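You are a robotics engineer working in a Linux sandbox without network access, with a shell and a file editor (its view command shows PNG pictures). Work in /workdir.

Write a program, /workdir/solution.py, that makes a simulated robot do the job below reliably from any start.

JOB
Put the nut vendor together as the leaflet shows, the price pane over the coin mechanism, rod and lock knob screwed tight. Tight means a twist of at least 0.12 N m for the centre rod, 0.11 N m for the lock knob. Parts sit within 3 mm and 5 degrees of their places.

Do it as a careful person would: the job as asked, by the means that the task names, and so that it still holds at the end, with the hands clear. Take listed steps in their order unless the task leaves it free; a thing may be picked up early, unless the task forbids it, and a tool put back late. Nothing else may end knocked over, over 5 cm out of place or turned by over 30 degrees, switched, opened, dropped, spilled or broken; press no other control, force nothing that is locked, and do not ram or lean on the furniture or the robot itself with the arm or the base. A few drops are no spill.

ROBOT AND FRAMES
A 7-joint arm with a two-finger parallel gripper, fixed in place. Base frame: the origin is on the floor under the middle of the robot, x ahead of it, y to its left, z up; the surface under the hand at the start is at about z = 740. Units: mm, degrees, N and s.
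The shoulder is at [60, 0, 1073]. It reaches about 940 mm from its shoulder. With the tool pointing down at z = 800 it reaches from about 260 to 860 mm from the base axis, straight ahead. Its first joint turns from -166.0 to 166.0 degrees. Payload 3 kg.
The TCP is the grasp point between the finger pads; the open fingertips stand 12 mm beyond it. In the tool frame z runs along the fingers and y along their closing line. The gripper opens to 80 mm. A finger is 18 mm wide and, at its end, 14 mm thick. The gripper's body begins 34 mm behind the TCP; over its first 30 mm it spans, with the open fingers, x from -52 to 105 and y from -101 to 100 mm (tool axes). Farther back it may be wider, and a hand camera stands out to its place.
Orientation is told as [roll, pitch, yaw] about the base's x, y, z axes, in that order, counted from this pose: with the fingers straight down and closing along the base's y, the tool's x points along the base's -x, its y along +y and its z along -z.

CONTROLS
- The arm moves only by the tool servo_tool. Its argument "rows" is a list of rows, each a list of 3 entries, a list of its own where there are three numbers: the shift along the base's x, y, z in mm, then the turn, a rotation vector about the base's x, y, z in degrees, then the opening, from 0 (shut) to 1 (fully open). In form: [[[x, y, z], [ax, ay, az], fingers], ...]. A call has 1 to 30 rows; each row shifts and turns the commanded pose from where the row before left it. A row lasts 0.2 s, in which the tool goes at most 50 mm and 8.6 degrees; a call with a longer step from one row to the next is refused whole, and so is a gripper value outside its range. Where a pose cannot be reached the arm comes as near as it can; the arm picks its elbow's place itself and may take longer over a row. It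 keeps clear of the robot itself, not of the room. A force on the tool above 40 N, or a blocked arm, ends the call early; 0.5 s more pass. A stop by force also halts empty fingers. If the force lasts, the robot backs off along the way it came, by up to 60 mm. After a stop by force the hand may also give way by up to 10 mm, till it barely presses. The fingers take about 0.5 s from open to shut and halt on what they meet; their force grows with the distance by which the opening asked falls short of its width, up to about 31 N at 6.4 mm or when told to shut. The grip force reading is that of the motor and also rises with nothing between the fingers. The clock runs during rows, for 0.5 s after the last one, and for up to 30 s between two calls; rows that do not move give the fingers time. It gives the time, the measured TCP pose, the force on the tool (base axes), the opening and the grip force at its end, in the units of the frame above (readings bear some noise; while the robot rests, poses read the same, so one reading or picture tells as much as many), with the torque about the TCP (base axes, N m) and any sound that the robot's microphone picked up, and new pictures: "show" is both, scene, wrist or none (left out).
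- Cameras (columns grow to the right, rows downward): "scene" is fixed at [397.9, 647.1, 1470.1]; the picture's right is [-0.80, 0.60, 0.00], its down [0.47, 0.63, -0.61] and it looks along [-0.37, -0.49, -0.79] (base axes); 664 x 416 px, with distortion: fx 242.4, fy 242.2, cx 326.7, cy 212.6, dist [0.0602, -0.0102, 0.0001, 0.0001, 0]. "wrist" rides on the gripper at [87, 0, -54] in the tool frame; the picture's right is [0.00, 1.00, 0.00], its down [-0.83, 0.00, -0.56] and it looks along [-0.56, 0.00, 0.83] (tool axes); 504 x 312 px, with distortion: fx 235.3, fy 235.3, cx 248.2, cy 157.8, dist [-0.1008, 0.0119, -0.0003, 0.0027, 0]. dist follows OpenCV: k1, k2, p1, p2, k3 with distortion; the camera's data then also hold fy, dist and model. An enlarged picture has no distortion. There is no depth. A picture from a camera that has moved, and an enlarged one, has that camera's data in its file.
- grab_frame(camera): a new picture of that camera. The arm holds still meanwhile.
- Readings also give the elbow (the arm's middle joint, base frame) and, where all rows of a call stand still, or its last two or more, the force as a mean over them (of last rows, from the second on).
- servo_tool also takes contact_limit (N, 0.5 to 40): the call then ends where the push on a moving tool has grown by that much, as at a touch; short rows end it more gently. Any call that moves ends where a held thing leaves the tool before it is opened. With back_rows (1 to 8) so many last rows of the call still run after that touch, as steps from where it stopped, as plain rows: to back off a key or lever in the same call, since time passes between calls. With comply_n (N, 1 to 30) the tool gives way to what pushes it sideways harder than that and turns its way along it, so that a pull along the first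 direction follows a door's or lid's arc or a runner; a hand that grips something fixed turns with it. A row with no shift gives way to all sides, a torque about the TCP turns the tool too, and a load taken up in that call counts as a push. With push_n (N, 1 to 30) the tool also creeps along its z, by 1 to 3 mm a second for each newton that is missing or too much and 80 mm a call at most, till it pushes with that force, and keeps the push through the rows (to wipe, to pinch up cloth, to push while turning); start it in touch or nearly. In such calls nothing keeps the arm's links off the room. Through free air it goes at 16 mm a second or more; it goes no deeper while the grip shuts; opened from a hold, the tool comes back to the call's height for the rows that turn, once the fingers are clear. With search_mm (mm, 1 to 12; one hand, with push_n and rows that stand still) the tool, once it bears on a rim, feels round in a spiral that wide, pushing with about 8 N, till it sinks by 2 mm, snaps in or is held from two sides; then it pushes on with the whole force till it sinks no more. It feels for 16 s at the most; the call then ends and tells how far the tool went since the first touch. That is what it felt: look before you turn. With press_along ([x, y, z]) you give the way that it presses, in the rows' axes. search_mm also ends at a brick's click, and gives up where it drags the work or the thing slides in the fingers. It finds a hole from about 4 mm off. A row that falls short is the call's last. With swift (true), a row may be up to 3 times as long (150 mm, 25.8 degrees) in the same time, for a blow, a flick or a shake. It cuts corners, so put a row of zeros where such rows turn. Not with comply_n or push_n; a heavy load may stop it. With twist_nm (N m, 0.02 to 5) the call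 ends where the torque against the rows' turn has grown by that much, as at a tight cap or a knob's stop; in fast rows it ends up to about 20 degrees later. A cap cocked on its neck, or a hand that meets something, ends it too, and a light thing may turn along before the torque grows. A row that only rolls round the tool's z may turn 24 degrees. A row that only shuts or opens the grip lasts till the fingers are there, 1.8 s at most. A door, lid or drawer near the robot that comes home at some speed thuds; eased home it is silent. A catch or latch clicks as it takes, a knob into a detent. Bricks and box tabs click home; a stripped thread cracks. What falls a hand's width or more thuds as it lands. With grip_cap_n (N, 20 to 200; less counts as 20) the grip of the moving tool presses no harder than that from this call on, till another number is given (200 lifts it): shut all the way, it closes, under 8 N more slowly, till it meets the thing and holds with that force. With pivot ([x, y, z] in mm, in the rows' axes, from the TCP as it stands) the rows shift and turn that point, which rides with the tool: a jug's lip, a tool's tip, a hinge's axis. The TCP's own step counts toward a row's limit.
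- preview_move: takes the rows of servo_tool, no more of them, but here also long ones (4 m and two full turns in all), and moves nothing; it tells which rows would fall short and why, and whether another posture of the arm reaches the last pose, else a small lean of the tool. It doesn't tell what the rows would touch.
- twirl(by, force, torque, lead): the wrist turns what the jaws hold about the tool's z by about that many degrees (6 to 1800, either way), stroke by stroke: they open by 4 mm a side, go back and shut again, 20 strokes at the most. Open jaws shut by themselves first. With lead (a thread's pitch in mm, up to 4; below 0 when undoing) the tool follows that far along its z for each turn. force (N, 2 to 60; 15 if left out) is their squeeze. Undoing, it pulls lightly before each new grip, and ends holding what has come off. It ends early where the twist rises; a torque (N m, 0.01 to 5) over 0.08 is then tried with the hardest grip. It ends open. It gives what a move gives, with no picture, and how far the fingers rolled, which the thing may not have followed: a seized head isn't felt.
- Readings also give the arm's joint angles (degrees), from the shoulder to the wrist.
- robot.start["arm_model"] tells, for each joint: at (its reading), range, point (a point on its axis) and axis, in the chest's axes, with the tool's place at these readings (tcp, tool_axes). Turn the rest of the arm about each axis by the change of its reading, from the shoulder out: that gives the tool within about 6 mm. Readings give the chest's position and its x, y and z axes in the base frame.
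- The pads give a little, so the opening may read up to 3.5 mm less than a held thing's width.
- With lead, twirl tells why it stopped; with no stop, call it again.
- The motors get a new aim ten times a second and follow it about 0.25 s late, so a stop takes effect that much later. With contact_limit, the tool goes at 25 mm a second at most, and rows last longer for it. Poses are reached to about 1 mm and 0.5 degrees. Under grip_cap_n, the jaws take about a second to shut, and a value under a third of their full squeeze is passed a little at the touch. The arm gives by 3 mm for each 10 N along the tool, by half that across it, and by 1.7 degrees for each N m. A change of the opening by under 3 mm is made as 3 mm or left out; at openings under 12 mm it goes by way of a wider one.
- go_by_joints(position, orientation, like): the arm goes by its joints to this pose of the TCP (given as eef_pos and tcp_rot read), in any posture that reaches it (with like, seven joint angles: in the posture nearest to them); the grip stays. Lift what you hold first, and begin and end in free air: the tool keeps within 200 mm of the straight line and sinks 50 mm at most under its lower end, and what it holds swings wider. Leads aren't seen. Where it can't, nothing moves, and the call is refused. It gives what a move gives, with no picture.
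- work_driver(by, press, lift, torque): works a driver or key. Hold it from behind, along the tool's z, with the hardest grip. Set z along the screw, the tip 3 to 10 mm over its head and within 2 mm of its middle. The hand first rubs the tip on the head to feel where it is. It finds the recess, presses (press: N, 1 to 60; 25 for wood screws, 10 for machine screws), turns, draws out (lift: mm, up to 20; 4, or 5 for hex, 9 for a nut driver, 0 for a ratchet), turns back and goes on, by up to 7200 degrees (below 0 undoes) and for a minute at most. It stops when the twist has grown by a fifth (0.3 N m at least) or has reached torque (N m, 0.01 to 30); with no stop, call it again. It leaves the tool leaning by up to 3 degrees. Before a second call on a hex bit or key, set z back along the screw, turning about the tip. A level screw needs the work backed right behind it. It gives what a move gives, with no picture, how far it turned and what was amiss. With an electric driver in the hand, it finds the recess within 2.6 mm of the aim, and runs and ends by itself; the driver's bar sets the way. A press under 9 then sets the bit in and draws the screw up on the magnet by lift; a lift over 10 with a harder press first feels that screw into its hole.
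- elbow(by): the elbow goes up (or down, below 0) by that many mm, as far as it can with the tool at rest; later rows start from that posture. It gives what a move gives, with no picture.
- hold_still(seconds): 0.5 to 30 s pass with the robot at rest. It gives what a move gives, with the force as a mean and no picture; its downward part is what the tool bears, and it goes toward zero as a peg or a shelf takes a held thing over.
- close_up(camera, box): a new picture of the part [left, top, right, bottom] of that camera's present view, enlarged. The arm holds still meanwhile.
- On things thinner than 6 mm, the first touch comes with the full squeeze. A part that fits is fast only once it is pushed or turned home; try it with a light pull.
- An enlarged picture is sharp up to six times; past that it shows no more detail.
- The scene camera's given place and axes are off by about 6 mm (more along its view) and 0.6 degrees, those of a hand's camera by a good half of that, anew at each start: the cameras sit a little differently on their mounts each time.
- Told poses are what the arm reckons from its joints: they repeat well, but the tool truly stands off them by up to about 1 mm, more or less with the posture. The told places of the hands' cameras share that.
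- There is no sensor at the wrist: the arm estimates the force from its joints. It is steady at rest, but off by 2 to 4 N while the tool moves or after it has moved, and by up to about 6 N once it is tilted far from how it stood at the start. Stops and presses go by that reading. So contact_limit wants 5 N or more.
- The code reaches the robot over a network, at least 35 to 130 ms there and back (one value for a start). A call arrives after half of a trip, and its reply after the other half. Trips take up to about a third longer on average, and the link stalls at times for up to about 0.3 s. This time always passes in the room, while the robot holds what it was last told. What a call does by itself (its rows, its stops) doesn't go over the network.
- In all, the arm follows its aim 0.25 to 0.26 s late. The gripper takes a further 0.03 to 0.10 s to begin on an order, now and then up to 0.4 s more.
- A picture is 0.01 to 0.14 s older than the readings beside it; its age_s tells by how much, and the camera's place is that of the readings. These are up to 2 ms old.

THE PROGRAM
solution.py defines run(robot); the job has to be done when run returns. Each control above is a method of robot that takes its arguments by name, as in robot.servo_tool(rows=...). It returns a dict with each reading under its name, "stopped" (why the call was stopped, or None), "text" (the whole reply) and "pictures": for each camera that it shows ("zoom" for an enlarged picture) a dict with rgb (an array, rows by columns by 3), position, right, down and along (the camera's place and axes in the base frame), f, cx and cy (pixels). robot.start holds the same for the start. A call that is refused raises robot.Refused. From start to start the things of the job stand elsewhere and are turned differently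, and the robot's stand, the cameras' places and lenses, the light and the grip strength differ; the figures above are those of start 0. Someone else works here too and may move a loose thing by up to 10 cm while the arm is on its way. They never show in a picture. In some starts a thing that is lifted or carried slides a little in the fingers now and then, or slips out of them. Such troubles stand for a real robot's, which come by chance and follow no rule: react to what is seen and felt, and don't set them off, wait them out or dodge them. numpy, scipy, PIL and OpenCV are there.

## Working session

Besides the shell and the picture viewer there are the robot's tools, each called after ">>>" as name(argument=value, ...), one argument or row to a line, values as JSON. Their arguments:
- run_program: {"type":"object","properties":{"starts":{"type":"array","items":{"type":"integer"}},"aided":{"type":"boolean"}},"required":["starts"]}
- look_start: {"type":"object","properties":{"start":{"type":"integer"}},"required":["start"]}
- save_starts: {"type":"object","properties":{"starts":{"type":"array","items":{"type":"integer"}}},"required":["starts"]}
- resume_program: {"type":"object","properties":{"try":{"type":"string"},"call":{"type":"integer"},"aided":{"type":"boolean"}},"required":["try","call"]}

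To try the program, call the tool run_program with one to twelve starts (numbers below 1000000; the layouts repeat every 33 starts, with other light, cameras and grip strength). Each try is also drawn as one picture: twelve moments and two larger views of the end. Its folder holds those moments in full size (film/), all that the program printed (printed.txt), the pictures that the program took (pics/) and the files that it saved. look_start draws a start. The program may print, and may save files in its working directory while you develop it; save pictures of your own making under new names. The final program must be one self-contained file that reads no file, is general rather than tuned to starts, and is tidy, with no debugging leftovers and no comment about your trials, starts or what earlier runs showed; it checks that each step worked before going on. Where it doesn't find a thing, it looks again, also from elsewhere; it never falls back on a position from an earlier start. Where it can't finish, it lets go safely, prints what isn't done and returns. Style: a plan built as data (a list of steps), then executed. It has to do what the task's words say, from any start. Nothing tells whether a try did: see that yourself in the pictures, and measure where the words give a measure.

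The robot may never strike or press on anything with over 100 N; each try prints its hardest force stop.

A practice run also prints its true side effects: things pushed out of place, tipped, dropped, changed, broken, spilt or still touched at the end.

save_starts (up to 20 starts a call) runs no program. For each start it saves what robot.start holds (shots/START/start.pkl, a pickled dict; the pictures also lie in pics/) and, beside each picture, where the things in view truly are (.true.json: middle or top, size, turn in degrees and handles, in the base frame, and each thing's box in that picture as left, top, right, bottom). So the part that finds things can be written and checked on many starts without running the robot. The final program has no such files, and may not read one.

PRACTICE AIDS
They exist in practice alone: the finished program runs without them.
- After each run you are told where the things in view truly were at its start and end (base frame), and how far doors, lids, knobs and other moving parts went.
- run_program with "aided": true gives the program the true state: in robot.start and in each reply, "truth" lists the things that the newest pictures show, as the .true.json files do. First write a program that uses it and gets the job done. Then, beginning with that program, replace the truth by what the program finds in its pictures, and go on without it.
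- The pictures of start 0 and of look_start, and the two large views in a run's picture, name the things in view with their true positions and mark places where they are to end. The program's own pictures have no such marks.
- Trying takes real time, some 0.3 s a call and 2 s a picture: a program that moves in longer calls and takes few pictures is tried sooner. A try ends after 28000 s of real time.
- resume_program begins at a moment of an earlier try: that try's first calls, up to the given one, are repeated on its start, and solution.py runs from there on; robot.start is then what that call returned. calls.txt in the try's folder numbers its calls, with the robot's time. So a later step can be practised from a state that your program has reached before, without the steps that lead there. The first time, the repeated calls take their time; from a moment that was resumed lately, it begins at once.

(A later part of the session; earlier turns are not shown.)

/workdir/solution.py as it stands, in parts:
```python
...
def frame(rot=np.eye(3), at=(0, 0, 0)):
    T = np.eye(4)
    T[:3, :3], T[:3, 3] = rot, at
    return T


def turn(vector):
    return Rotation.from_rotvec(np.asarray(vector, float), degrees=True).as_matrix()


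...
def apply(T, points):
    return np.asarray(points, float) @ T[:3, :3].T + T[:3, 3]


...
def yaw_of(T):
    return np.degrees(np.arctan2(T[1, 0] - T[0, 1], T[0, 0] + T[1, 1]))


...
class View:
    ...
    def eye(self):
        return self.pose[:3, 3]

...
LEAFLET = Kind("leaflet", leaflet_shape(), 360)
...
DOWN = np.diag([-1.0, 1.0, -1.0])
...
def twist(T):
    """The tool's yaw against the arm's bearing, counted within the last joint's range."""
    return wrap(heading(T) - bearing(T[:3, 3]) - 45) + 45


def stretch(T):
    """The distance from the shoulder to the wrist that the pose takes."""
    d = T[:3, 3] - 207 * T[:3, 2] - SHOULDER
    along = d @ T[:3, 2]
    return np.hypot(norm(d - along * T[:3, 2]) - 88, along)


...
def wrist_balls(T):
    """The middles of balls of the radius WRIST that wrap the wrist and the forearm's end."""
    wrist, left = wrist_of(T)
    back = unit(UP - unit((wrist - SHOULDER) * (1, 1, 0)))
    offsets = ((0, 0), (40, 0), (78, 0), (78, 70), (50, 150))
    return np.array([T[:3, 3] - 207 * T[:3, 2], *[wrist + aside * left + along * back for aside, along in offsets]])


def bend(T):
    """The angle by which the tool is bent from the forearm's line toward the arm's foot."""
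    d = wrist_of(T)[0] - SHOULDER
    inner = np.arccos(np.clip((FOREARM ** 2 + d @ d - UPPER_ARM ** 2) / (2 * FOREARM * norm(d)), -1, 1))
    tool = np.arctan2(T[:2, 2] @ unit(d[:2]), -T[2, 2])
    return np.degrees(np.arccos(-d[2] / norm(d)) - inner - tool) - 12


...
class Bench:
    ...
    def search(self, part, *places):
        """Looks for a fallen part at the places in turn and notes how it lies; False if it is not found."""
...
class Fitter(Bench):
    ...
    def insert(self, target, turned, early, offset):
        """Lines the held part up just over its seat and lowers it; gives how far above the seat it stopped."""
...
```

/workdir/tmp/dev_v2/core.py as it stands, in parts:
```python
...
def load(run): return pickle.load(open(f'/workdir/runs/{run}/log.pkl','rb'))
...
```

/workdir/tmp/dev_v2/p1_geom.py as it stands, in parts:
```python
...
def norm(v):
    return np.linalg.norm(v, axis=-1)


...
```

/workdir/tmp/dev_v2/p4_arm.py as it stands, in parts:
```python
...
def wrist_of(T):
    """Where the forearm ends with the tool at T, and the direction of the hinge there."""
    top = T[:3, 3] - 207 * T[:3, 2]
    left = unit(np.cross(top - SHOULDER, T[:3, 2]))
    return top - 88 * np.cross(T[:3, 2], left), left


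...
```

```bash
cd /workdir && grep -E "^(320|321|322|323|324|508|509|510|573|574|575) " runs/053_start8/arm.txt | cut -c200-600; cat dev/p4_arm.py; grep -n "LEAFLET" dev/p3_parts.py; grep -l "leant" runs/*/arm.txt
```

```text
's z of: [230.0, -170.0] | the forearm leant on something, up to 44 N | hardest press of base, trunk or arm so far: 42 N | stopped in row 23: the arm was blocked (forearm on something outside); the commanded pose is now the measured one
l's z of: [230.0, -170.0] | the forearm leant on something, up to 5 N | hardest press of base, trunk or arm so far: 42 N
 z of: [240.0, -180.0] | the forearm leant on something, up to 5 N | hardest press of base, trunk or arm so far: 42 N
: [240.0, -180.0] | the forearm leant on something, up to 36 N | hardest press of base, trunk or arm so far: 42 N | stopped in row 3: the arm was blocked; the commanded pose is now the measured one
6 N | hardest press of base, trunk or arm so far: 42 N
 z of: [230.0, -170.0] | the forearm leant on something, up to 8 N | hardest press of base, trunk or arm so far: 42 N
 of: [230.0, -170.0] | the forearm leant on something, up to 15 N | hardest press of base, trunk or arm so far: 42 N | stopped in row 4: the arm was blocked (forearm on something outside); the commanded pose is now the measured one
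z of: [230.0, -170.0] | the forearm leant on something, up to 37 N | hardest press of base, trunk or arm so far: 42 N | stopped in row 3: the arm was blocked (forearm on something outside); the commanded pose is now the measured one
 z of: [230.0, -170.0] | the forearm leant on something, up to 7 N | hardest press of base, trunk or arm so far: 42 N
 z of: [230.0, -170.0] | the forearm leant on something, up to 13 N | hardest press of base, trunk or arm so far: 42 N | stopped in row 3: the arm was blocked (forearm on something outside); the commanded pose is now the measured one
s z of: [230.0, -170.0] | the forearm leant on something, up to 60 N | hardest press of base, trunk or arm so far: 59 N | stopped in row 3: the arm was blocked (forearm on something outside); the commanded pose is now the measured one


# ---------------------------------------------------------------- the arm

DOWN = np.diag([-1.0, 1.0, -1.0])
SHOULDER = np.array([60.0, 0.0, 1073.0])
NEAREST, FARTHEST = 222, 713
UPPER_ARM, FOREARM, WRIST = 326.6, 392.8, 56.0


class Trouble(Exception):
    """A step did not go as it should."""


def tool_pose(at, yaw, tilt=0.0):
    """Fingers down at that yaw; a tilt above 0 raises the camera's side."""
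    return frame(turn((0, 0, yaw)) @ turn((0, tilt, 0)) @ DOWN, at)


def bearing(point):
    return np.degrees(np.arctan2(point[1], point[0] - SHOULDER[0]))


def radius(point):
    return np.hypot(point[0] - SHOULDER[0], point[1])


def heading(T):
    return np.degrees(np.arctan2(-T[0, 1], T[1, 1]))


def twist(T):
    """The tool's yaw against the arm's bearing, counted within the last joint's range."""
    return wrap(heading(T) - bearing(T[:3, 3]) - 45) + 45


def stretch(T):
    """The distance from the shoulder to the wrist that the pose takes."""
    d = T[:3, 3] - 207 * T[:3, 2] - SHOULDER
    along = d @ T[:3, 2]
    return np.hypot(norm(d - along * T[:3, 2]) - 88, along)


def wrist_of(T):
    """Where the forearm ends with the tool at T, and the direction of the hinge there."""
    top = T[:3, 3] - 207 * T[:3, 2]
    left = unit(np.cross(top - SHOULDER, T[:3, 2]))
    return top - 88 * np.cross(T[:3, 2], left), left


def wrist_balls(T):
    """The middles of balls of the radius WRIST that wrap the wrist and the forearm's end."""
    wrist, left = wrist_of(T)
    back = unit(UP - unit((wrist - SHOULDER) * (1, 1, 0)))
    offsets = ((0, 0), (40, 0), (78, 0), (78, 70), (50, 150))
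    return np.array([T[:3, 3] - 207 * T[:3, 2], *[wrist + aside * left + along * back for aside, along in offsets]])


def bend(T):
    """The angle by which the tool is bent from the forearm's line toward the arm's foot."""
    d = wrist_of(T)[0] - SHOULDER
    inner = np.arccos(np.clip((FOREARM ** 2 + d @ d - UPPER_ARM ** 2) / (2 * FOREARM * norm(d)), -1, 1))
    tool = np.arctan2(T[:2, 2] @ unit(d[:2]), -T[2, 2])
    return np.degrees(np.arccos(-d[2] / norm(d)) - inner - tool) - 12


def reachable(T):
    return NEAREST < stretch(T) < FARTHEST and -108 < twist(T) < 198 and bend(T) > -48


def farther(T, by=2.0):
    """T, shifted away from the arm's foot."""
    return shifted(T, by * unit((T[:3, 3] - SHOULDER) * (1, 1, 0)))


def within_reach(T):
    """T, drawn in toward the arm's foot or pushed out from it as far as it has to be."""
    while stretch(T) > FARTHEST and radius(T[:3, 3]) > 300:
        T = farther(T, -2)
    while stretch(T) < NEAREST:
        T = farther(T)
    return T


def sweep(A, B, pace):
    """Poses from A to B round the arm's foot, turning the way that the wrist allows."""
    ends = [np.array([radius(T[:3, 3]), bearing(T[:3, 3]), T[2, 3], twist(T)]) for T in (A, B)]
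    leans = [Rotation.from_matrix(turn((0, 0, -heading(T))) @ T[:3, :3] @ DOWN).as_rotvec(degrees=True) for T in (A, B)]
    d = ends[1] - ends[0]
    length = norm(np.array([d[0], np.radians(d[1]) * max(ends[0][0], ends[1][0]), d[2]]))
    n = int(max(length / 42, norm(np.r_[d[1] + d[3], leans[1] - leans[0]]) / 7.7) / pace) + 1
    out = []
    for share in np.arange(1, n + 1) / n:
        r, b, z, t = ends[0] + share * d
        lean = leans[0] + share * (leans[1] - leans[0])
        out.append(frame(turn((0, 0, b + t)) @ turn(lean) @ DOWN,
                         (SHOULDER[0] + r * np.cos(np.radians(b)), r * np.sin(np.radians(b)), z)))
    return out


def step_between(A, B):
    """The shift and the turn that lead from pose A to pose B."""
    return np.r_[B[:3, 3] - A[:3, 3], turn_between(A, B)]


def part_way(A, B, share):
    return nudged(A, share * step_between(A, B), A[:3, 3])


def line(A, B, step=40.0):
    """Poses from A to B on a straight line."""
    move = step_between(A, B)
    n = int(max(norm(move[:3]) / step, norm(move[3:]) / min(7.8, step))) + 1
    return [part_way(A, B, k / n) for k in range(1, n + 1)]


def eased(start, poses):
    """The poses with a slow first and last row; none if they go nowhere."""
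    if norm(step_between(start, poses[-1])) < 0.01:
        return []
    return [part_way(start, poses[0], 0.3), *poses[:-1], part_way([start, *poses][-2], poses[-1], 0.7), poses[-1]]


class Arm:
    """Keeps the measured pose and the commanded one, and turns poses into rows."""

    def __init__(self, robot):
        self.robot, self.opening = robot, 80.0
        self.read(robot.start)
        self.aim = self.pose

    def read(self, reply):
        turned = Rotation.from_euler("xyz", reply["tcp_rot"], degrees=True).as_matrix()
        self.pose = frame(turned @ DOWN, reply["eef_pos"])
        self.width, self.joints = reply["width"], reply["joint angles"]
        return reply["stopped"]

    def call(self, control, **arguments):
        """Works a control of the robot; gives the reason if it was stopped."""
        try:
            return self.read(control(**arguments))
        except self.robot.Refused as refusal:
            raise Trouble(f"the robot refused a move ({refusal})") from None

    @property
    def at(self):
        return self.pose[:3, 3]

    def rows(self, poses):
        return [[(B[:3, 3] - A[:3, 3]).tolist(), turn_between(A, B).tolist(), self.opening / 80]
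                for A, B in zip([self.aim, *poses], poses)]

    def follow(self, poses, **options):
        """Goes through the poses; gives the reason if it was stopped."""
        for k in range(0, len(poses), 30):
            stopped = self.call(self.robot.servo_tool, rows=self.rows(poses[k:k + 30]), **options)
            self.aim = poses[k:k + 30][-1]
            if stopped or "push_n" in options or norm(self.at - self.aim[:3, 3]) > 8:
                self.aim = self.pose
                return stopped
        return None

    def move(self, T, step=40.0, **options):
        return self.follow(line(self.aim, T, step), **options)

    def shift(self, by, step=40.0, **options):
        return self.move(shifted(self.aim, by), step, **options)

    def roll(self, by, step=7.8, **options):
        return self.move(nudged(self.aim, np.r_[0, 0, 0, by * UP], self.aim[:3, 3]), step, **options)

    def fingers(self, opening, **options):
        self.opening = float(np.clip(opening, 0, 80))
        self.follow([self.aim], **options)

    def twirl(self, by, squeeze, torque, pitch):
        """Screws a part on; gives whether the twist rose to the torque."""
        stopped = self.call(self.robot.twirl, by=by, force=squeeze, torque=torque, lead=pitch)
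        self.aim, self.opening = self.pose, self.width
        return "rose to the torque" in (stopped or "")

    def wound_up(self, limit):
        """Whether the elbow has drifted to one side by more than the limit, or the wrist is past its working range."""
        drift = np.abs([self.joints[0] - bearing(self.at), self.joints[2]]).max()
        return drift > limit or not -114 < twist(self.pose) < 204 or abs(self.joints[6] + twist(self.pose)) > 120

    def unwind(self, T):
        """Goes by the joints to a pose in free air, with the elbow straight up; a wide swing is made in stages."""
        angles = Rotation.from_matrix(T[:3, :3] @ DOWN).as_euler("xyz", degrees=True).tolist()
        usual = np.array([bearing(T[:3, 3]), 0, 0, 120, 0, 60, -twist(T)])
        share = 1.0
        for _ in range(8):
            try:
                like = self.joints + share * (usual - self.joints)
                self.call(self.robot.go_by_joints, position=T[:3, 3].tolist(), orientation=angles, like=like.tolist())
            except Trouble:
                share /= 2
                continue
            self.aim = self.pose
            if share == 1:
                return
            share = 1.0

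    def error(self, T, point=(0, 0, 0)):
        """The shift of a point of the tool, and the turn, that are missing to the pose T."""
        return np.r_[apply(T, point) - apply(self.pose, point), turn_between(self.pose, T)]

    def corrected(self, T):
        """The aim that should bring the tool to T, given how far it now lags its aim."""
        return nudged(T, self.error(self.aim), T[:3, 3])

    def land(self, T, point=(0, 0, 0)):
        """Brings a point of the tool exactly to where the pose T has it.

        The joints stick on very small moves, so each correction comes down from a little hop.
        """
        for k in range(12):
            error = self.error(T, point)
            if norm(error[:2]) <= 0.25 + 0.025 * k and abs(error[2]) <= 1.0 and norm(error[3:]) <= 0.5 + 0.02 * k:
                break
            aim = nudged(self.aim, max(0.35, 0.9 - 0.25 * k) * error, apply(self.aim, point))
            stopped = self.follow([*line(self.aim, shifted(aim, 5 * UP)), shifted(aim, 2.5 * UP), aim])
            if stopped:
                return stopped
        return None
118:LEAFLET = Kind("leaflet", leaflet_shape(), 360)
runs/030_start0/arm.txt
runs/040_start14/arm.txt
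runs/053_start8/arm.txt
```

```bash
cd /workdir && grep -n -A8 "def leaflet_shape" dev/p3_parts.py; cat dev/off.py; sed -n 60,233p dev/p1_geom.py
```

```text
84:def leaflet_shape():
85-    """The leaning leaflet and its easel, as steps that begin at its lower edge."""
86-    return Shape([block(-220, 220, 0.5 * z - 10, 190, z, z + 15) for z in range(0, 270, 15)], 8.0)
87-
88-
89-CORNERS = [(x, y) for x in (-54.6, 54.6) for y in (-54.6, 54.6)]
90-POCKETS = [(26.3 * np.cos(a), 26.3 * np.sin(a)) for a in np.radians([90, 210, 330])]
91-POST_HOLES = [(x, y) for x in (-28, 28) for y in (0, 50)]
92-ROD_HOLE = (0, -50)
exec(open('/workdir/dev/core.py').read())
for _f in ('p6_grasp','p7_job'): exec(open(f'/workdir/dev/{_f}.py').read())
import time
def state(path):
    d=pickle.load(open(path,'rb')); b=Fitter.__new__(Fitter)
    b.things=[Thing(globals()[n],T) for n,T,_ in d['things']]
    for t,(_,_,c) in zip(b.things,d['things']): t.carrier=None if c is None else b.things[c]
    for t,z in zip(b.things,d.get('levels') or [t.pose[2,3] for t in b.things]): t.level=z
    b.held=None; b.mount=d['mount']; b.camera=d['camera']; b.chart=Chart([],d['table']); return b
def tilt_of(g): return round(np.degrees(np.arcsin(g.tool[2,0])))
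    R = turn(step[3:])
    return frame(R @ T[:3, :3], about + R @ (T[:3, 3] - about) + step[:3])


def upright(T, z):
    """T standing level at the height z."""
    return pose(T[0, 3], T[1, 3], z, yaw_of(T))


def yaw_of(T):
    return np.degrees(np.arctan2(T[1, 0] - T[0, 1], T[0, 0] + T[1, 1]))


def lean_of(T):
    """The angle by which T leans from upright, counted about its own x."""
    return np.degrees(np.copysign(np.arccos(np.clip(T[2, 2], -1, 1)), T[2, 1]))


def wrap(angle, period=360.0):
    return (angle + period / 2) % period - period / 2


def norm(v):
    return np.linalg.norm(v, axis=-1)


def unit(v):
    return v / np.maximum(norm(v), 1e-9)[..., None]


# ---------------------------------------------------------------- shapes

class Prism:
    """An upright prism, round or with a convex outline; a hole if cut."""

    def __init__(self, z0, z1, outline=None, centre=None, radius=None, cut=False, edges="tbs"):
        self.z0, self.z1, self.cut, self.edges = z0, z1, cut, edges
        self.outline, self.centre, self.radius = outline, centre, radius
        if outline is not None:
            side = unit(np.roll(outline, -1, 0) - outline)
            self.normals = np.c_[side[:, 1], -side[:, 0]]
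            self.offsets = (self.normals * outline).sum(1)
        else:
            angles = np.arange(16) * np.pi / 8
            outline = centre + radius * np.c_[np.cos(angles), np.sin(angles)]
        self.corners = np.array([(x, y, z) for x, y in outline for z in (z0, z1)])
        self.low, self.high = self.corners.min(0), self.corners.max(0)

    def holds(self, p):
        inside = (p[:, 2] >= self.z0) & (p[:, 2] <= self.z1)
        q = p[inside, :2]
        if self.outline is None:
            inside[inside] = ((q - self.centre) ** 2).sum(1) <= self.radius ** 2
        else:
            inside[inside] = (q @ self.normals.T <= self.offsets).all(1)
        return inside

    def samples(self, gap, edges):
        """Points and directions along the top (t), bottom (b) and upright (s) edges."""
        def line(a, b):
            n = min(int(norm(b - a) / gap + 0.937), 70 if a[2] == b[2] else 40)
            share = (np.arange(n) + 0.5)[:, None] / max(n, 1)
            return np.c_[a + share * (b - a), np.tile(unit(b - a), (n, 1))]

        out = [np.zeros((0, 6))]
        for z in [z for key, z in (("t", self.z1), ("b", self.z0)) if key in edges]:
            if self.outline is None:
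                n = max(16, int(2 * np.pi * self.radius / gap + 0.437))
                a = (np.arange(n) + 0.5) * 2 * np.pi / n
                ring = self.centre + self.radius * np.c_[np.cos(a), np.sin(a)]
                out.append(np.c_[ring, np.full(n, z), -np.sin(a), np.cos(a), np.zeros(n)])
            else:
                out += [line(np.r_[a, z], np.r_[b, z]) for a, b in zip(self.outline, np.roll(self.outline, -1, 0))]
        if self.outline is not None and "s" in edges:
            out += [line(np.r_[a, self.z0], np.r_[a, self.z1]) for a in self.outline]
        return np.vstack(out)


def block(x0, x1, y0, y1, z0, z1, **more):
    (x0, x1), (y0, y1) = sorted((x0, x1)), sorted((y0, y1))
    return Prism(z0, z1, outline=np.array([[x0, y0], [x1, y0], [x1, y1], [x0, y1]], float), **more)


def square(side, z0, z1, x=0.0, y=0.0, **more):
    return block(x - side / 2, x + side / 2, y - side / 2, y + side / 2, z0, z1, **more)


def disc(diameter, z0, z1, x=0.0, y=0.0, **more):
    return Prism(z0, z1, centre=np.array([x, y], float), radius=diameter / 2, **more)


class Shape:
    """Prisms added and cut in their order, with the outer edges that a picture can show."""

    def __init__(self, prisms, gap=2.0, clear=False):
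        self.prisms, self.gap, self.clear = prisms, gap, clear
        self.lows, self.highs = np.array([(p.low, p.high) for p in prisms if not p.cut]).transpose(1, 0, 2)
        self.low, self.high = self.lows.min(0), self.highs.max(0)
        self.middle, self.tall = (self.low + self.high) / 2, self.high[2] > 80
        self.corners = np.array(list(itertools.product(*zip(self.low, self.high))))
        self.outline = np.vstack([p.corners for p in prisms if not p.cut])
        self.points, self.tangents, self.outward = self.outer([p.samples(gap, p.edges) for p in prisms])
        rims = [self.outer([p.samples(max(gap, 2.5), "t")])[0] for p in prisms]
        self.walls = np.vstack([rim - depth * UP for p, rim in zip(prisms, rims)
                                for depth in np.arange(0, p.z1 - p.z0, 5)])

    def all_round(self):
        """The same shape with all of its edges, for views from any side."""
        prisms = [copy.copy(prism) for prism in self.prisms]
        for prism in prisms:
            prism.edges = "tbs"
        return Shape(prisms, max(self.gap, 1.0), self.clear)

    def resting(self, lean):
        """The shape's pose when it rests on the origin's level at that lean about its x, its middle over the origin."""
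        T = frame(turn((lean, 0, 0)))
        return shifted(T, -np.r_[apply(T, self.middle)[:2], apply(T, self.outline)[:, 2].min()])

    def outer(self, samples):
        """Those edge samples that lie on a convex edge: their points, directions and outward normals."""
        p, t = np.hsplit(np.vstack(samples), 2)
        a = unit(np.cross(t, np.where(np.abs(t[:, 2:]) > 0.5, [0.8, 0.6, 0], UP)))
        angles = np.radians(np.arange(16) * 22.5 + 11)[:, None, None]
        ring = np.cos(angles) * a + np.sin(angles) * np.cross(t, a)
        filled = self.holds((p + 0.2 * ring).reshape(-1, 3)).reshape(16, -1)
        kept = (filled.sum(0) > 0) & (filled.sum(0) < 7)
        return p[kept], t[kept], -unit((ring * filled[..., None]).sum(0))[kept]

    def holds(self, p):
        inside = np.zeros(len(p), bool)
        near = np.flatnonzero(((p >= self.low - 1) & (p <= self.high + 1)).all(1))
        for prism in self.prisms if len(near) else ():
            inside[near[prism.holds(p[near])]] = not prism.cut
        return inside

    def distance(self, points, most=np.inf):
        """The least distance, up to `most`, from the points to the boxes round the solid pieces; below 0 inside."""
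        points = points[((points > self.low - most) & (points < self.high + most)).all(1)]
        beyond = np.maximum(self.lows - points[:, None], points[:, None] - self.highs)
        return (norm(np.maximum(beyond, 0)) + np.minimum(beyond.max(-1), 0)).min(initial=most)

    def edges_from(self, eye):
        """The edges, with the flanks of round pieces as seen from the eye (own axes)."""
        out = [np.c_[self.points, self.tangents, self.outward]]
        for c in self.prisms:
            if c.outline is None and not c.cut and "s" in c.edges:
                d = eye[:2] - c.centre
                if norm(d) > 2 * c.radius:
                    n = int((c.z1 - c.z0) / self.gap + 0.937)
                    z = c.z0 + (np.arange(n) + 0.5) / n * (c.z1 - c.z0)
                    for side in (-1, 1):
                        a = np.arctan2(d[1], d[0]) + side * np.arccos(c.radius / norm(d))
                        r = np.array([np.cos(a), np.sin(a)])
                        out.append(np.c_[np.tile(c.centre + c.radius * r, (n, 1)), z, np.tile(np.r_[UP, r, 0], (n, 1))])
        out = np.vstack(out)
        return out[:, :3], out[:, 3:6], out[:, 6:]

    def hides(self, points, eye):
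        """Which of the points this shape hides from the eye (own axes)."""
        hidden = np.zeros(len(points), bool)
        ray = unit(eye - points)
        ray[np.abs(ray) < 1e-9] = 1e-9
        a, b = (self.low - points) / ray, (self.high - points) / ray
        near = np.maximum(np.minimum(a, b).max(1), 0)
        far = np.minimum(np.maximum(a, b).min(1), norm(eye - points))
        through = np.flatnonzero(far > near)
        if len(through) and not self.clear:
            steps = np.r_[0.1, 0.5, 1.0, np.arange(1.8, (far - near)[through].max(), 1.6)]
            along = near[through, None] + steps
            rows, cols = np.nonzero(along < far[through, None])
            hit = self.holds(points[through[rows]] + along[rows, cols, None] * ray[through[rows]])
            hidden[through[rows[hit]]] = True
        return hidden
```

```bash
cd /workdir && cat > tmp/lf.py <<'E'
import pickle,sys,glob,numpy as np
sys.path.insert(0,'/workdir')
from solution import *
for f in sorted(glob.glob('runs/05[023]_start*/state0.pkl')):
    d=pickle.load(open(f,'rb'))
    L=[T for n,T,_ in d['things'] if n=='LEAFLET']
    print(f,[(T[:3,3].round(),round(yaw_of(T),1),apply(T,LEAFLET.shape.middle).round()) for T in L])
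E
python3 tmp/lf.py; grep -h -o '"name": "leaflet"[^}]*' -r shots/8 | head; ls shots/8 shots/8/pics; grep -l leaflet shots/*/pics/*.json | head -30
```

```text
runs/050_start0/state0.pkl [(array([538., 610., 740.]), np.float64(-51.1), array([608., 667., 875.]))]
runs/050_start14/state0.pkl [(array([528., 588., 740.]), np.float64(-53.6), array([600., 641., 875.]))]
runs/050_start5/state0.pkl [(array([704., 272., 740.]), np.float64(-84.1), array([794., 281., 875.]))]
runs/050_start9/state0.pkl [(array([272., 840., 740.]), np.float64(-47.7), array([339., 901., 875.]))]
runs/052_start123/state0.pkl [(array([594., 672., 740.]), np.float64(-34.6), array([645., 746., 875.]))]
runs/052_start28/state0.pkl [(array([596., 572., 740.]), np.float64(-31.9), array([644., 648., 875.]))]
runs/052_start32/state0.pkl [(array([540., 618., 740.]), np.float64(-30.5), array([586., 696., 875.]))]
runs/052_start5/state0.pkl [(array([700., 322., 740.]), np.float64(-84.5), array([790., 331., 875.]))]
runs/053_start28/state0.pkl [(array([600., 570., 740.]), np.float64(-32.0), array([648., 646., 875.]))]
runs/053_start32/state0.pkl [(array([542., 618., 740.]), np.float64(-30.2), array([587., 696., 875.]))]
runs/053_start5/state0.pkl [(array([704., 272., 740.]), np.float64(-84.3), array([794., 281., 875.]))]
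runs/053_start8/state0.pkl [(array([546., 552., 740.]), np.float64(-50.1), array([615., 610., 875.]))]
shots/8:
pics
start.pkl

shots/8/pics:
000_scene.json
000_scene.png
000_scene.true.json
000_wrist.json
000_wrist.png
000_wrist.true.json
```

```bash
cd /workdir && cat > tmp/fk.py <<'E'
import pickle,sys,glob,numpy as np
sys.path.insert(0,'/workdir')
from solution import *
s=pickle.load(open('shots/8/start.pkl','rb'))
M=s['arm_model']
def fk(q):
    T=np.eye(4); pts=[];ax=[]
    for j,a in zip(M['joints'],q):
        p=np.array(j['point'],float); k=np.array(j['axis'],float)
        pts.append(apply(T,p)); ax.append(T[:3,:3]@k)
        R=turn(k*(a-j['at'])); T=T@frame(R,p-R@p)
    return np.array(pts)+s['chest position'],np.array(ax),apply(T,np.array(M['tcp'],float))+s['chest position']
if __name__=='__main__':
    print(M)
    for q,at,rot in (([3, 35, 38, 124, -159, 20, -42],[465.3, 409.4, 819.0],[0.7, 46.7, -133.9]),([8, 38, 33, 122, -163, 23, -38],[468.5, 408.8, 792.5],[0.7, 46.9, -134.5])):
        p,a,t=fk(q); print(p.round(),a.round(2),t.round())
        T=frame(Rotation.from_euler('xyz',rot,degrees=True).as_matrix()@DOWN,at); print('model',wrist_balls(T).round(),'bend',bend(T),'twist',twist(T),stretch(T))
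E
python3 tmp/fk.py; ls runs/053_start8/film; grep -E "^(318|319|320|507|508) " runs/053_start8/arm.txt | cut -c1-170;  awk '$1>=305 && $1<=320' runs/053_start8/arm.txt | cut -c1-150
```

```text
{'at': [-2.76, -18.65, -11.04, 144.06, -4.28, 54.37, -10.74], 'range': [[-164.0, 164.0], [-99.0, 99.0], [-164.0, 164.0], [6.0, 174.0], [-164.0, 164.0], [-33.0, 179.0], [-209.0, 119.0]], 'point': [[60.0, 0.0, 0.0], [60.0, 0.0, 0.0], [-40.9, 4.9, 299.4], [35.0, -14.6, 325.3], [387.5, -87.6, 168.3], [387.5, -87.6, 168.3], [473.9, -103.9, 61.3]], 'axis': [[0.0, 0.0, 1.0], [0.0481, 0.9988, 0.0], [-0.3194, 0.0154, 0.9475], [0.2285, 0.9716, 0.0612], [0.7984, -0.151, -0.5829], [0.1862, 0.9825, 0.0005], [-0.0003, 0.0006, -1.0]], 'slides': [False, False, False, False, False, False, False], 'tcp': [473.9, -103.9, -38.7], 'tool_axes': [[-1.0, -0.0001, 0.0003], [-0.0001, 1.0, 0.0006], [-0.0003, 0.0006, -1.0]]}
00_0s.png
01_36s.png
02_75s.png
03_147s.png
04_211s.png
05_304s.png
06_464s.png
07_691s.png
08_917s.png
09_1155s.png
10_1381s.png
11_1551s.png
318 839.0 go_above/travel servo_tool 14 at[542.8, 365.9, 972.6] rot[0.1, -0.4, 134.8] q[28, 16, 10, 112, -3, 52, -96] F[-2.8, -0.5, -0.1] M[0.12, -0.31, -0.07] w23.5 join
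320 866.3 dip_to/travel servo_tool 23 at[465.3, 409.4, 819.0] rot[0.7, 46.7, -133.9] q[3, 35, 38, 124, -159, 20, -42] F[0.3, -0.6, 0.4] M[-0.07, -0.33, -0.14] w26.2 joint
508 1347.3 dip_to/travel servo_tool 23 at[464.9, 404.7, 801.3] rot[0.3, 46.2, -134.5] q[9, 35, 32, 123, -163, 21, -35] F[1.6, 0.1, 1.3] M[0.11, -0.25, 0.07] w26.2 joints 
305 811.6 close_on/fingers servo_tool 1 at[772.4, 273.5, 754.7] rot[-0.1, -14.0, -44.5] q[34, 63, -16, 70, 1, 43, 71] F[0.0, 1.3, 1.4] M[-0.06, -0.15,
307 813.8 shift/move servo_tool 7 at[772.9, 273.4, 780.4] rot[-0.1, -14.0, -44.5] q[34, 60, -16, 72, 0, 44, 71] F[-1.3, 0.0, -2.3] M[0.2, -0.23, 0.07]
308 820.5 lay_down/travel servo_tool 30 at[452.4, 393.0, 822.7] rot[0.2, -14.0, 45.2] q[42, 24, 3, 135, -5, 8, 3] F[0.0, 0.0, 0.8] M[-0.05, -0.04, 0.0
309 821.5 lay_down/travel servo_tool 2 at[452.7, 393.3, 784.0] rot[0.2, -14.0, 45.2] q[43, 30, 2, 133, -5, 3, 4] F[-0.4, -1.2, 1.8] M[-0.06, -0.35, 0.
310 824.6 lay_down/move servo_tool 11 at[453.0, 392.5, 754.7] rot[0.2, -14.0, 45.7] q[43, 34, 1, 131, -6, 0, 4] F[-0.8, -0.6, 2.2] M[0.01, -0.26, -0.0
311 825.4 release/move servo_tool 1 at[453.0, 392.5, 754.7] rot[0.2, -14.0, 45.7] q[43, 34, 1, 131, -6, 0, 4] F[-0.9, -0.6, 2.2] M[-0.01, -0.26, -0.03
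312 826.4 let_go/fingers servo_tool 1 at[453.0, 392.5, 754.7] rot[0.2, -14.0, 45.7] q[43, 34, 1, 131, -6, 0, 4] F[-0.8, -0.7, 2.2] M[-0.01, -0.23, -0.
313 828.9 shift/move servo_tool 10 at[452.6, 392.3, 799.4] rot[0.2, -14.0, 45.7] q[42, 27, 2, 134, -5, 5, 3] F[0.0, -0.3, -2.0] M[0.07, -0.36, 0.08] w
314 832.8 overlook/travel servo_tool 16 at[468.2, 406.9, 1076.9] rot[-0.2, 21.8, 44.9] q[38, 19, 8, 89, -2, 93, 2] F[-1.8, -0.3, 0.6] M[0.1, -0.12, -0
316 835.5 go_above/travel servo_tool 10 at[426.0, 365.0, 972.9] rot[0.2, 0.1, 45.0] q[36, 2, 9, 132, 0, 46, 0] F[-0.1, -0.7, 1.4] M[0.18, -0.19, 0.14]
318 839.0 go_above/travel servo_tool 14 at[542.8, 365.9, 972.6] rot[0.1, -0.4, 134.8] q[28, 16, 10, 112, -3, 52, -96] F[-2.8, -0.5, -0.1] M[0.12, -0.3
320 866.3 dip_to/travel servo_tool 23 at[465.3, 409.4, 819.0] rot[0.7, 46.7, -133.9] q[3, 35, 38, 124, -159, 20, -42] F[0.3, -0.6, 0.4] M[-0.07, -0.33Traceback (most recent call last):
  File "/workdir/tmp/fk.py", line 16, in <module>
    p,a,t=fk(q); print(p.round(),a.round(2),t.round())
          ~~^^^
  File "/workdir/tmp/fk.py", line 8, in fk
    for j,a in zip(M['joints'],q):
                   ~^^^^^^^^^^
KeyError: 'joints'
```

```bash
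cd /workdir && cat > tmp/fk.py <<'E'
import pickle,sys,glob,numpy as np
sys.path.insert(0,'/workdir')
from solution import *
s=pickle.load(open('shots/8/start.pkl','rb'))
M=s['arm_model']
def fk(q):
    T=np.eye(4); pts=[];ax=[]
    for p,k,at,a in zip(M['point'],M['axis'],M['at'],q):
        p=np.array(p,float); k=np.array(k,float)
        pts.append(apply(T,p)); ax.append(T[:3,:3]@k)
        R=turn(k*(a-at)); T=T@frame(R,p-R@p)
    return np.array(pts)+s['chest position'],np.array(ax),apply(T,np.array(M['tcp'],float))+s['chest position']
if __name__=='__main__':
    for q,at,rot in (([3, 35, 38, 124, -159, 20, -42],[465.3, 409.4, 819.0],[0.7, 46.7, -133.9]),([8, 38, 33, 122, -163, 23, -38],[468.5, 408.8, 792.5],[0.7, 46.9, -134.5])):
        p,a,t=fk(q); print(p.round(),a.round(2),t.round())
        T=frame(Rotation.from_euler('xyz',rot,degrees=True).as_matrix()@DOWN,at); print('model',wrist_balls(T).round(),'bend',bend(T),'twist',twist(T),stretch(T))
E
python3 tmp/fk.py; python3 - <<'E'
import re,glob,ast
import numpy as np
for f in sorted(glob.glob('/workdir/runs/0[3-5]*_start*/arm.txt')):
    n=0;bad=[]
    for l in open(f):
        m=re.search(r' q(\[[^\]]*\])',l)
        if not m: continue
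        q=ast.literal_eval(m.group(1)); n+=1
        if abs(q[4])>75: bad.append((int(l.split()[0]),q[4],q[5]))
    if bad and any(abs(b[1])>100 for b in bad): print(f[14:-8],n,len(bad),bad[0],max(bad,key=lambda b:abs(b[1])))
E
```

```text
[[  60.   -0. 1073.]
 [  60.   -0. 1073.]
 [ 241.    9. 1332.]
 [ 292.   63. 1295.]
 [ 431.  295. 1010.]
 [ 431.  295. 1010.]
 [ 411.  359.  889.]] [[ 0.    0.    1.  ]
 [-0.05  1.    0.  ]
 [ 0.57  0.03  0.82]
 [-0.54  0.76  0.35]
 [ 0.19  0.52 -0.83]
 [ 0.22 -0.85 -0.48]
 [ 0.5   0.52 -0.69]] [462. 411. 820.]
model [[ 359.  303.  961.]
 [ 317.  259.  897.]
 [ 288.  287.  897.]
 [ 261.  314.  896.]
 [ 227.  279.  946.]
 [ 207.  219. 1003.]] bend -42.7321871254819 twist 180.30220700669736 405.33082289259573
[[  60.   -0. 1073.]
 [  60.   -0. 1073.]
 [ 253.   27. 1322.]
 [ 300.   79. 1279.]
 [ 433.  301.  984.]
 [ 433.  301.  984.]
 [ 418.  359.  859.]] [[ 0.    0.    1.  ]
 [-0.14  0.99  0.  ]
 [ 0.61  0.09  0.79]
 [-0.54  0.77  0.34]
 [ 0.17  0.49 -0.86]
 [ 0.28 -0.86 -0.44]
 [ 0.52  0.52 -0.68]] [470. 411. 791.]
model [[361. 303. 934.]
 [319. 259. 870.]
 [291. 287. 869.]
 [264. 314. 868.]
 [229. 279. 918.]
 [209. 219. 975.]] bend -45.20421321760255 twist 179.9678434154622 419.2460287813648
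030_start0 370 7 (64, -133, 35) (66, -141, 40)
035_start5 350 11 (57, 132, 36) (60, 141, 39)
036_start3 361 7 (60, -137, 14) (62, -143, 20)
036_start9 344 4 (64, -161, 9) (66, -163, 15)
038_start15 394 9 (87, 97, 14) (94, 104, 13)
039_start33 384 5 (61, -109, 4) (64, -164, 13)
039_start36 381 6 (60, -130, 11) (60, -130, 11)
039_start38 416 14 (57, 132, 36) (59, 141, 38)
039_start51 289 4 (107, -102, -4) (109, -129, 1)
041_start14 355 4 (390, -144, 21) (391, -149, 24)
041_start5 373 10 (418, 146, 37) (419, 153, 40)
042_start12 302 10 (94, 82, 33) (115, -164, 38)
042_start8 275 19 (112, -164, 47) (112, -164, 47)
043_start81 396 9 (87, 102, 15) (94, 107, 15)
047_start0 116 6 (111, -95, 69) (115, -106, 73)
049_start38 550 15 (166, -76, 6) (171, -106, 12)
050_start0 332 4 (324, -116, 60) (324, -116, 60)
050_start14 375 5 (451, -160, 19) (452, -163, 22)
050_start5 271 14 (148, -80, 48) (217, -117, 38)
053_start5 335 16 (174, -115, 0) (176, -120, 2)
053_start8 385 24 (320, -159, 20) (477, -164, 25)
```

View /workdir/runs/053_start8/film/11_1551s.png

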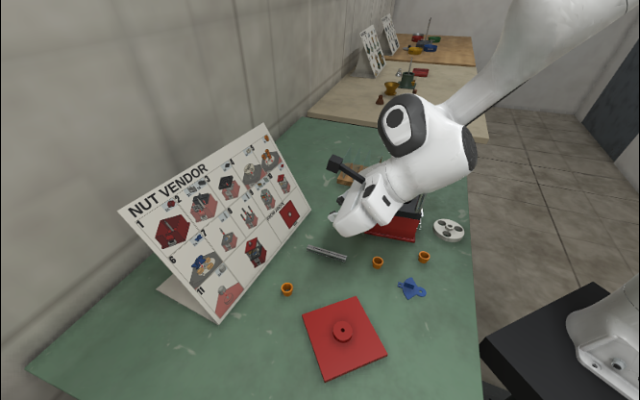

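```bash
cd /workdir && cat > tmp/flip.py <<'E'
import re,glob,ast,sys
sys.path.insert(0,'/workdir/tmp')
from fk import *
rows=[]
for f in sorted(glob.glob('/workdir/runs/0[3-5]*_start*/arm.txt')):
    for l in open(f):
        m=re.search(r' at(\[[^\]]*\]) rot(\[[^\]]*\]) q(\[[^\]]*\])',l)
        if not m: continue
        at,rot,q=map(ast.literal_eval,m.groups())
        if at[2]>900: continue
        T=frame(Rotation.from_euler('xyz',rot,degrees=True).as_matrix()@DOWN,at)
        w=fk(q)[0][4]; rows.append((bend(T),q[4],q[5],norm(w-wrist_of(T)[0]),l.split()[2],f[14:-8]))
A=np.array([r[:4] for r in rows])
for lo in range(-60,40,5):
    k=(A[:,0]>=lo)&(A[:,0]<lo+5)
    if k.any(): print(lo,k.sum(),len({r[5] for r,kk in zip(rows,k) if kk}),'|q5| pct',np.percentile(abs(A[k,1]),[50,90,100]).round(),'wrist off',np.percentile(A[k,3],[50,90,100]).round(),'q6',np.percentile(A[k,2],[0,50,100]).round())
E
python3 tmp/flip.py; cat dev/dry.py tmp/cmp.py
```

```text
-60 3 1 |q5| pct [153. 153. 153.] wrist off [138. 138. 138.] q6 [40. 40. 40.]
-55 2 2 |q5| pct [144. 146. 146.] wrist off [124. 130. 131.] q6 [37. 39. 41.]
-50 16 5 |q5| pct [162. 164. 164.] wrist off [162. 169. 169.] q6 [22. 25. 40.]
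-45 26 9 |q5| pct [160. 163. 164.] wrist off [165. 170. 175.] q6 [13. 21. 73.]
-40 21 10 |q5| pct [143. 160. 161.] wrist off [145. 172. 174.] q6 [ 9. 23. 48.]
-35 16 8 |q5| pct [128. 150. 163.] wrist off [131. 160. 170.] q6 [-33.  11.  38.]
-30 14 6 |q5| pct [  6. 127. 145.] wrist off [ 14. 141. 158.] q6 [-28. -26.  75.]
-25 24 10 |q5| pct [ 23. 109. 129.] wrist off [ 32. 105. 152.] q6 [-30. -23.  69.]
-20 59 17 |q5| pct [102. 115. 127.] wrist off [108. 133. 151.] q6 [-26.   3.  27.]
-15 48 18 |q5| pct [ 29. 106. 116.] wrist off [ 39. 110. 128.] q6 [-15.  -3.  60.]
-10 43 15 |q5| pct [ 30.  85. 110.] wrist off [ 40.  92. 106.] q6 [-10.  -2.  60.]
-5 60 20 |q5| pct [40. 76. 90.] wrist off [46. 79. 85.] q6 [-3.  2. 35.]
0 241 63 |q5| pct [18. 61. 82.] wrist off [20. 63. 85.] q6 [ 0.  4. 33.]
5 522 89 |q5| pct [19. 55. 95.] wrist off [23. 59. 82.] q6 [ 5.  9. 77.]
10 593 101 |q5| pct [15. 44. 88.] wrist off [17. 49. 85.] q6 [10. 14. 59.]
15 612 101 |q5| pct [18. 49. 90.] wrist off [20. 52. 81.] q6 [15. 19. 81.]
20 937 104 |q5| pct [13. 48. 88.] wrist off [15. 51. 80.] q6 [20. 24. 81.]
25 1538 105 |q5| pct [ 7. 34. 81.] wrist off [ 8. 33. 73.] q6 [25. 28. 74.]
30 1879 104 |q5| pct [ 7. 25. 79.] wrist off [ 8. 24. 77.] q6 [30. 33. 74.]
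35 2237 106 |q5| pct [ 8. 24. 59.] wrist off [10. 23. 62.] q6 [35. 38. 58.]
# dry run of the planner: no robot, parts jump to their targets
exec(open('/workdir/dev/synth.py').read().split("if __name__")[0])
class Dry(Fitter):
    def approach(s,part,target,shunned): return choose_grasp(part.kind,part.pose,target.pose,target.entry,s.others(part),shunned)
    def bring(s,part,target,shunned):
        g=s.approach(part,target,shunned)
        if g:
            if not target.base: s.notes.append(f'aside:{part.kind.name.split()[-1]}@{s.k}/{tilt_of(g)}'+(f'/sk{g.grip.skew}' if g.grip not in GRIPS[part.kind.name] else ''))
            elif abs(tilt_of(g))>34: s.notes.append(f'{part.kind.name.split()[-1]}/{tilt_of(g)}')
            part.pose,part.carrier,part.level=target.pose@pose(yaw=g.turn),target.base,target.level
        return g is not None
    def sits(s,part,target): return True
    def screw(s,part,thread,target): part.pose=shifted(part.pose,-thread.depth*UP)
    def persist(s,action,target): return action()
    def slide_rack(s,moves,suits):
        rack=s.all(PANE_RACK)[0]; panes=sorted((t for t in s.things if t.carrier is rack),key=lambda p:radius(p.middle))
        d=s.better_place(panes[0],moves,suits) if panes else None
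        if d is not None: s.notes.append(f'slide@{s.k}{d[:2,3].round()}{yaw_of(d):.0f}'); s.relocate(rack,rack.first@d); s.rack_away=moves is DETOURS
        return d is not None
def dry(b,k0=0):
    b.__class__=Dry; b.notes=[]; b.rack_away=False; b.failed=[]; t0=time.time()
    try:
        for b.k in range(k0,len(PLAN)): b.do(PLAN[b.k])
    except Trouble as e:
        b.notes.append(f'FAIL@{b.k} r{[round(radius(t.middle)) for t in b.all(PLAN[b.k].kind) if t.root.kind is not BODY]}')
    return ' '.join(b.notes)+f' [{time.time()-t0:.0f}s]'
if __name__=='__main__':
    for a in sys.argv[1:]:
        print(a,dry(synth(int(a[1:])) if a[0]=='s' else state(S[int(a)])),flush=True)
# prints the grasps chosen in a dry run
import sys
A=sys.argv[1:]; sys.argv=sys.argv[:1]+['x']
src=open('/workdir/dev/dry.py').read().split("if __name__=='__main__':\n    for a in")[0]
exec(src)
_b=Dry.bring
def bring(s,part,target,shunned):
    g=s.approach(part,target,shunned)
    if g: s.notes.append(f'{part.kind.name.split()[-1][:4]}:{tilt_of(g)}/{g.cost:.0f}/{g.early}')
    return _b(s,part,target,shunned)
Dry.bring=bring
for a in A: print(a,dry(synth(int(a[1:])) if a[0]=='s' else state(S[int(a)])),flush=True)
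```

```bash
cd /workdir && cat dev/synth.py | head -40; nproc; (for g in "0 1 2 3 4" "5 6 7 8 9" "10 11 12 13 14" "15 16 17 18 19"; do python3 tmp/cmp.py $g > "tmp/cmpA_${g%% *}.txt" 2>&1 & done; wait); cat tmp/cmpA_*.txt | cut -c1-420
```

```text
# synthetic layouts that mimic the known ones
exec(open('/workdir/dev/off.py').read())
S,rel,stands=pickle.load(open('/workdir/tmp/lay.pkl','rb'))
def hull(t): return cv2.convexHull(np.float32(np.vstack([apply(t.pose,p.corners)[:,:2] for p in t.shape.prisms if not p.cut])))
def gap(a,b):
    def d(A,B):
        A=A[:,0]; P=np.vstack([np.linspace(p,q,8) for p,q in zip(A,np.roll(A,-1,0))])
        return -max(cv2.pointPolygonTest(B,(float(x),float(y)),True) for x,y in P)
    A,B=hull(a),hull(b); return min(d(A,B),d(B,A))
BOX={'lid':(-465,-235,-20,125),'deck':(-260,15,30,175),'post rack':(332,402,-58,180),'pane rack':(155,222,-20,170),'coin drawer':(15,535,-185,290),'coin mechanism':(15,535,-190,290),
     'lock knob':(15,535,-190,290),'wheel':(-300,170,-192,180),'chute cover':(-515,45,-190,150),'sleeve':(-520,0,-192,200)}
def synth(seed):
    rng=np.random.default_rng(seed)
    while True:
        k=rng.choice(list(S)); b=state(S[k]); B=b.all(BODY)[0].pose; placed=b.all(BODY)+b.all(LEAFLET); ok=True
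        for kind in (PANE_RACK,POST_RACK,DECK,LID,DRAWER,WHEEL,MECHANISM,COVER,SLEEVE,KNOB):
            for t in b.all(kind):
                for _ in range(300):
                    x0,x1,y0,y1=BOX[kind.name]; yaw=rng.uniform(-180,180)
                    if kind is POST_RACK: yaw=rng.uniform(-35,25)
                    if kind is PANE_RACK: yaw=rng.uniform(-30,30)+180*(abs(yaw_of(inv(B)@t.pose))>90)
                    b.relocate(t,B@pose(rng.uniform(x0,x1),rng.uniform(y0,y1),0,yaw))
                    if all(250<radius(u.middle)<882 for u in b.things if u.root is t) and all(gap(t,u)>(30 if u.kind is LEAFLET else 26) for u in placed): break
                else: ok=False
                placed.append(t)
        if ok: return b
if __name__=='__main__' and len(sys.argv)==1:
    G={}
    for k,p in S.items():
        b=state(p); L=[t for t in b.things if not t.carrier]
        for t in L:
            for u in L:
                if u is not t: G.setdefault((t.kind.name,u.kind is LEAFLET),[]).append(gap(t,u))
    for n,g in G.items(): print(n,np.sort(g)[:5].round())
    print([round(wrap(y,180)) for _,_,_,y,_ in rel['pane rack']])
2
0 mech:0/14/7 draw:22/7/0 deck:0/3/0 whee:0/1/0 slee:0/5/1 slee:8/5/0 slee:8/4/0 cove:0/2/0 rod:0/1/0 post:0/1/0 post:0/1/0 post:0/1/0 post:0/1/0 pane:0/4/0 pane:0/4/0 pane:0/5/0 pane:16/6/0 lid:0/1/0 knob:28/8/0 [77s]
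1 mech:22/15/2 draw:22/7/0 deck:0/2/0 whee:0/1/0 slee:0/5/1 slee:8/5/0 slee:8/5/0 cove:0/3/0 rod:0/1/0 post:0/2/0 post:-8/3/0 post:-16/6/0 post:-22/8/0 pane:0/4/0 pane:0/4/0 pane:0/3/0 pane:0/4/0 lid:-8/3/0 knob:-8/4/0 [69s]
2 mech:31/10/0 draw:28/15/0 deck:0/6/0 whee:0/1/0 slee:0/5/1 slee:8/5/0 slee:8/4/0 cove:0/2/0 rod:0/1/0 post:0/1/0 post:0/1/0 post:-8/3/0 post:16/5/0 pane:0/4/0 pane:0/4/0 pane:0/3/0 pane:0/3/0 lid:0/1/0 knob:28/12/0 [58s]
3 mech:22/13/2 draw:22/6/0 deck:0/2/0 whee:0/1/0 slee:-8/5/0 slee:8/5/0 slee:8/5/0 cove:0/3/0 rod:-8/3/0 post:-22/8/0 post:-22/9/0 post:-28/14/0 post:-34/15/0 pane:0/4/0 pane:0/4/0 pane:0/3/0 pane:0/5/0 lid:0/1/0 knob:8/4/0 [64s]
4 mech:31/15/0 draw:22/6/0 deck:0/2/0 whee:0/1/0 slee:0/5/1 slee:8/5/0 slee:0/5/1 cove:0/2/0 rod:0/3/0 post:0/2/0 post:-8/3/0 post:16/7/0 post:22/8/0 pane:0/4/0 pane:0/4/0 pane:0/4/0 pane:0/3/0 lid:0/1/0 knob:0/2/0 [53s]
10 slide@0[ 0. 42.]-24 mech:31/11/0 draw:22/6/0 deck:0/2/0 whee:0/1/0 slee:0/5/1 slee:8/5/0 slee:8/4/0 cove:0/2/0 rod:0/1/0 post:0/1/0 post:-8/3/0 post:-8/5/0 post:-16/8/0 pane:-16/9/0 pane:-16/8/0 pane:0/6/0 pane:-8/11/0 lid:0/1/0 knob:0/2/0 [58s]
11 mech:0/1/0 aside:mechanism@0/0 mech:31/12/0 draw:22/6/0 deck:0/4/0 whee:0/1/0 slee:0/5/1 slee:0/5/1 slee:8/5/0 cove:22/8/0 rod:0/1/0 post:0/1/0 post:0/1/0 post:0/1/0 post:0/1/0 pane:0/4/0 pane:0/4/0 pane:0/4/0 pane:0/3/0 lid:-16/10/0 knob:0/2/0 [72s]
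12 mech:-16/10/0 aside:mechanism@0/-16 mech:31/10/0 draw:16/12/0 deck:0/3/0 whee:28/7/0 slee:16/9/1 slee:8/6/0 slee:8/4/0 cove:0/2/0 rod:0/1/0 post:0/1/0 post:0/1/0 post:0/1/0 post:0/1/0 pane:0/4/0 pane:0/4/0 pane:0/4/0 pane:0/4/0 lid:0/1/0 knob:0/3/0 [61s]
13 mech:-28/13/0 draw:22/6/0 deck:0/2/0 whee:0/1/0 slee:0/5/1 slee:8/5/0 slee:8/4/0 cove:0/2/0 rod:0/1/0 post:0/1/0 post:0/2/0 post:-8/4/0 post:-16/6/0 pane:0/4/0 pane:0/4/0 pane:0/4/0 pane:0/4/0 lid:0/1/0 knob:0/2/0 [64s]
14 mech:28/11/0 draw:22/6/0 deck:0/2/0 whee:0/1/0 slee:0/5/1 slee:8/5/0 slee:8/5/0 cove:0/6/0 rod:0/1/0 post:0/1/0 post:0/1/0 post:0/1/0 post:0/1/0 pane:0/4/0 pane:0/4/0 pane:0/4/0 pane:0/3/0 lid:0/1/0 knob:22/11/0 [62s]
15 post:8/5/0 aside:post@0/8 mech:-28/24/0 aside:mechanism@0/-28/sk-45 mech:31/10/0 draw:22/6/0 deck:0/7/0 whee:16/5/0 slee:16/8/1 slee:8/5/0 slee:8/4/0 cove:8/8/0 aside:cover@5/8/sk0 cove:0/2/0 rod:0/1/0 post:0/1/0 post:0/1/0 post:0/1/0 post:0/1/0 pane:0/4/0 pane:0/4/0 pane:0/3/0 pane:0/3/0 lid:0/1/0 knob:0/2/0 [65s]
16 mech:28/11/0 draw:22/9/0 deck:0/2/0 whee:0/1/0 slee:16/9/1 slee:8/5/0 slee:8/4/0 cove:0/9/0 aside:cover@5/0/sk0 cove:0/5/0 rod:0/1/0 post:0/1/0 post:0/1/0 post:0/1/0 post:0/1/0 pane:0/4/0 pane:0/4/0 pane:0/4/0 pane:0/4/0 lid:0/1/0 knob:28/13/0 [63s]
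17 mech:28/18/0 aside:mechanism@0/28 mech:34/16/0 draw:22/6/0 deck:0/7/0 whee:0/1/0 slee:8/7/1 slee:8/5/0 slee:8/5/0 cove:0/2/0 rod:0/1/0 post:0/1/0 post:0/1/0 post:0/1/0 post:0/1/0 pane:0/4/0 pane:0/4/0 pane:0/4/0 pane:0/3/0 lid:0/1/0 knob:0/2/0 [70s]
18 knob:28/19/0 aside:knob@0/28/sk0 mech:28/11/0 draw:22/6/0 deck:0/3/0 whee:0/1/0 slee:0/5/1 slee:8/5/0 slee:8/5/0 cove:0/2/0 rod:0/1/0 post:0/1/0 post:0/3/0 post:-8/4/0 post:-16/8/0 pane:0/4/0 pane:0/4/0 pane:0/3/0 pane:0/3/0 lid:0/1/0 knob:0/2/0 [74s]
19 mech:-16/17/4 draw:22/6/0 deck:0/3/0 whee:0/1/0 slee:0/5/1 slee:8/5/0 slee:0/7/1 cove:0/5/0 rod:0/1/0 post:0/1/0 post:0/1/0 post:0/1/0 post:0/1/0 pane:0/4/0 pane:0/4/0 pane:0/4/0 pane:0/3/0 lid:0/1/0 knob:0/2/0 [57s]
5 mech:-16/16/4 draw:16/8/0 deck:0/4/0 whee:22/6/0 slee:0/5/1 slee:0/5/1 slee:8/4/0 cove:0/2/0 rod:0/1/0 post:0/1/0 post:0/1/0 post:0/1/0 post:0/1/0 pane:0/4/0 pane:0/4/0 pane:0/4/0 pane:0/3/0 lid:0/1/0 knob:0/2/0 [63s]
6 mech:31/10/0 draw:22/6/0 deck:0/3/0 whee:0/2/0 slee:0/5/1 slee:0/5/1 slee:8/4/0 cove:0/2/0 aside:cover@5/0 cove:0/3/0 rod:0/1/0 post:0/1/0 post:0/1/0 post:0/1/0 post:0/1/0 pane:0/4/0 pane:0/4/0 pane:0/4/0 pane:0/3/0 lid:0/1/0 knob:28/10/0 [66s]
7 mech:-28/13/0 draw:22/6/0 deck:0/2/0 whee:16/5/0 slee:-8/6/0 slee:8/5/0 slee:8/4/0 cove:0/7/0 aside:cover@5/0/sk0 cove:0/2/0 rod:-8/5/0 post:16/5/0 post:31/8/0 post:34/10/0 post:34/15/0 pane:0/4/0 pane:0/4/0 pane:0/3/0 pane:0/3/0 lid:0/1/0 knob:0/2/0 [57s]
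8 mech:28/11/0 draw:22/6/0 deck:28/9/0 whee:0/1/0 slee:0/5/1 slee:8/5/0 slee:8/4/0 cove:0/5/0 rod:0/1/0 post:0/1/0 post:0/1/0 post:0/1/0 post:0/1/0 pane:0/4/0 pane:0/4/0 pane:0/4/0 pane:0/4/0 lid:0/1/0 knob:0/2/0 [62s]
9 mech:22/15/2 draw:22/7/0 deck:0/6/0 whee:0/1/0 slee:0/5/1 slee:0/5/1 slee:8/5/0 cove:-16/12/0 rod:0/1/0 post:0/1/0 post:0/1/0 post:0/3/0 post:-8/3/0 pane:0/4/0 pane:0/4/0 pane:0/4/0 pane:0/3/0 lid:0/3/0 knob:-8/4/0 [70s]
```

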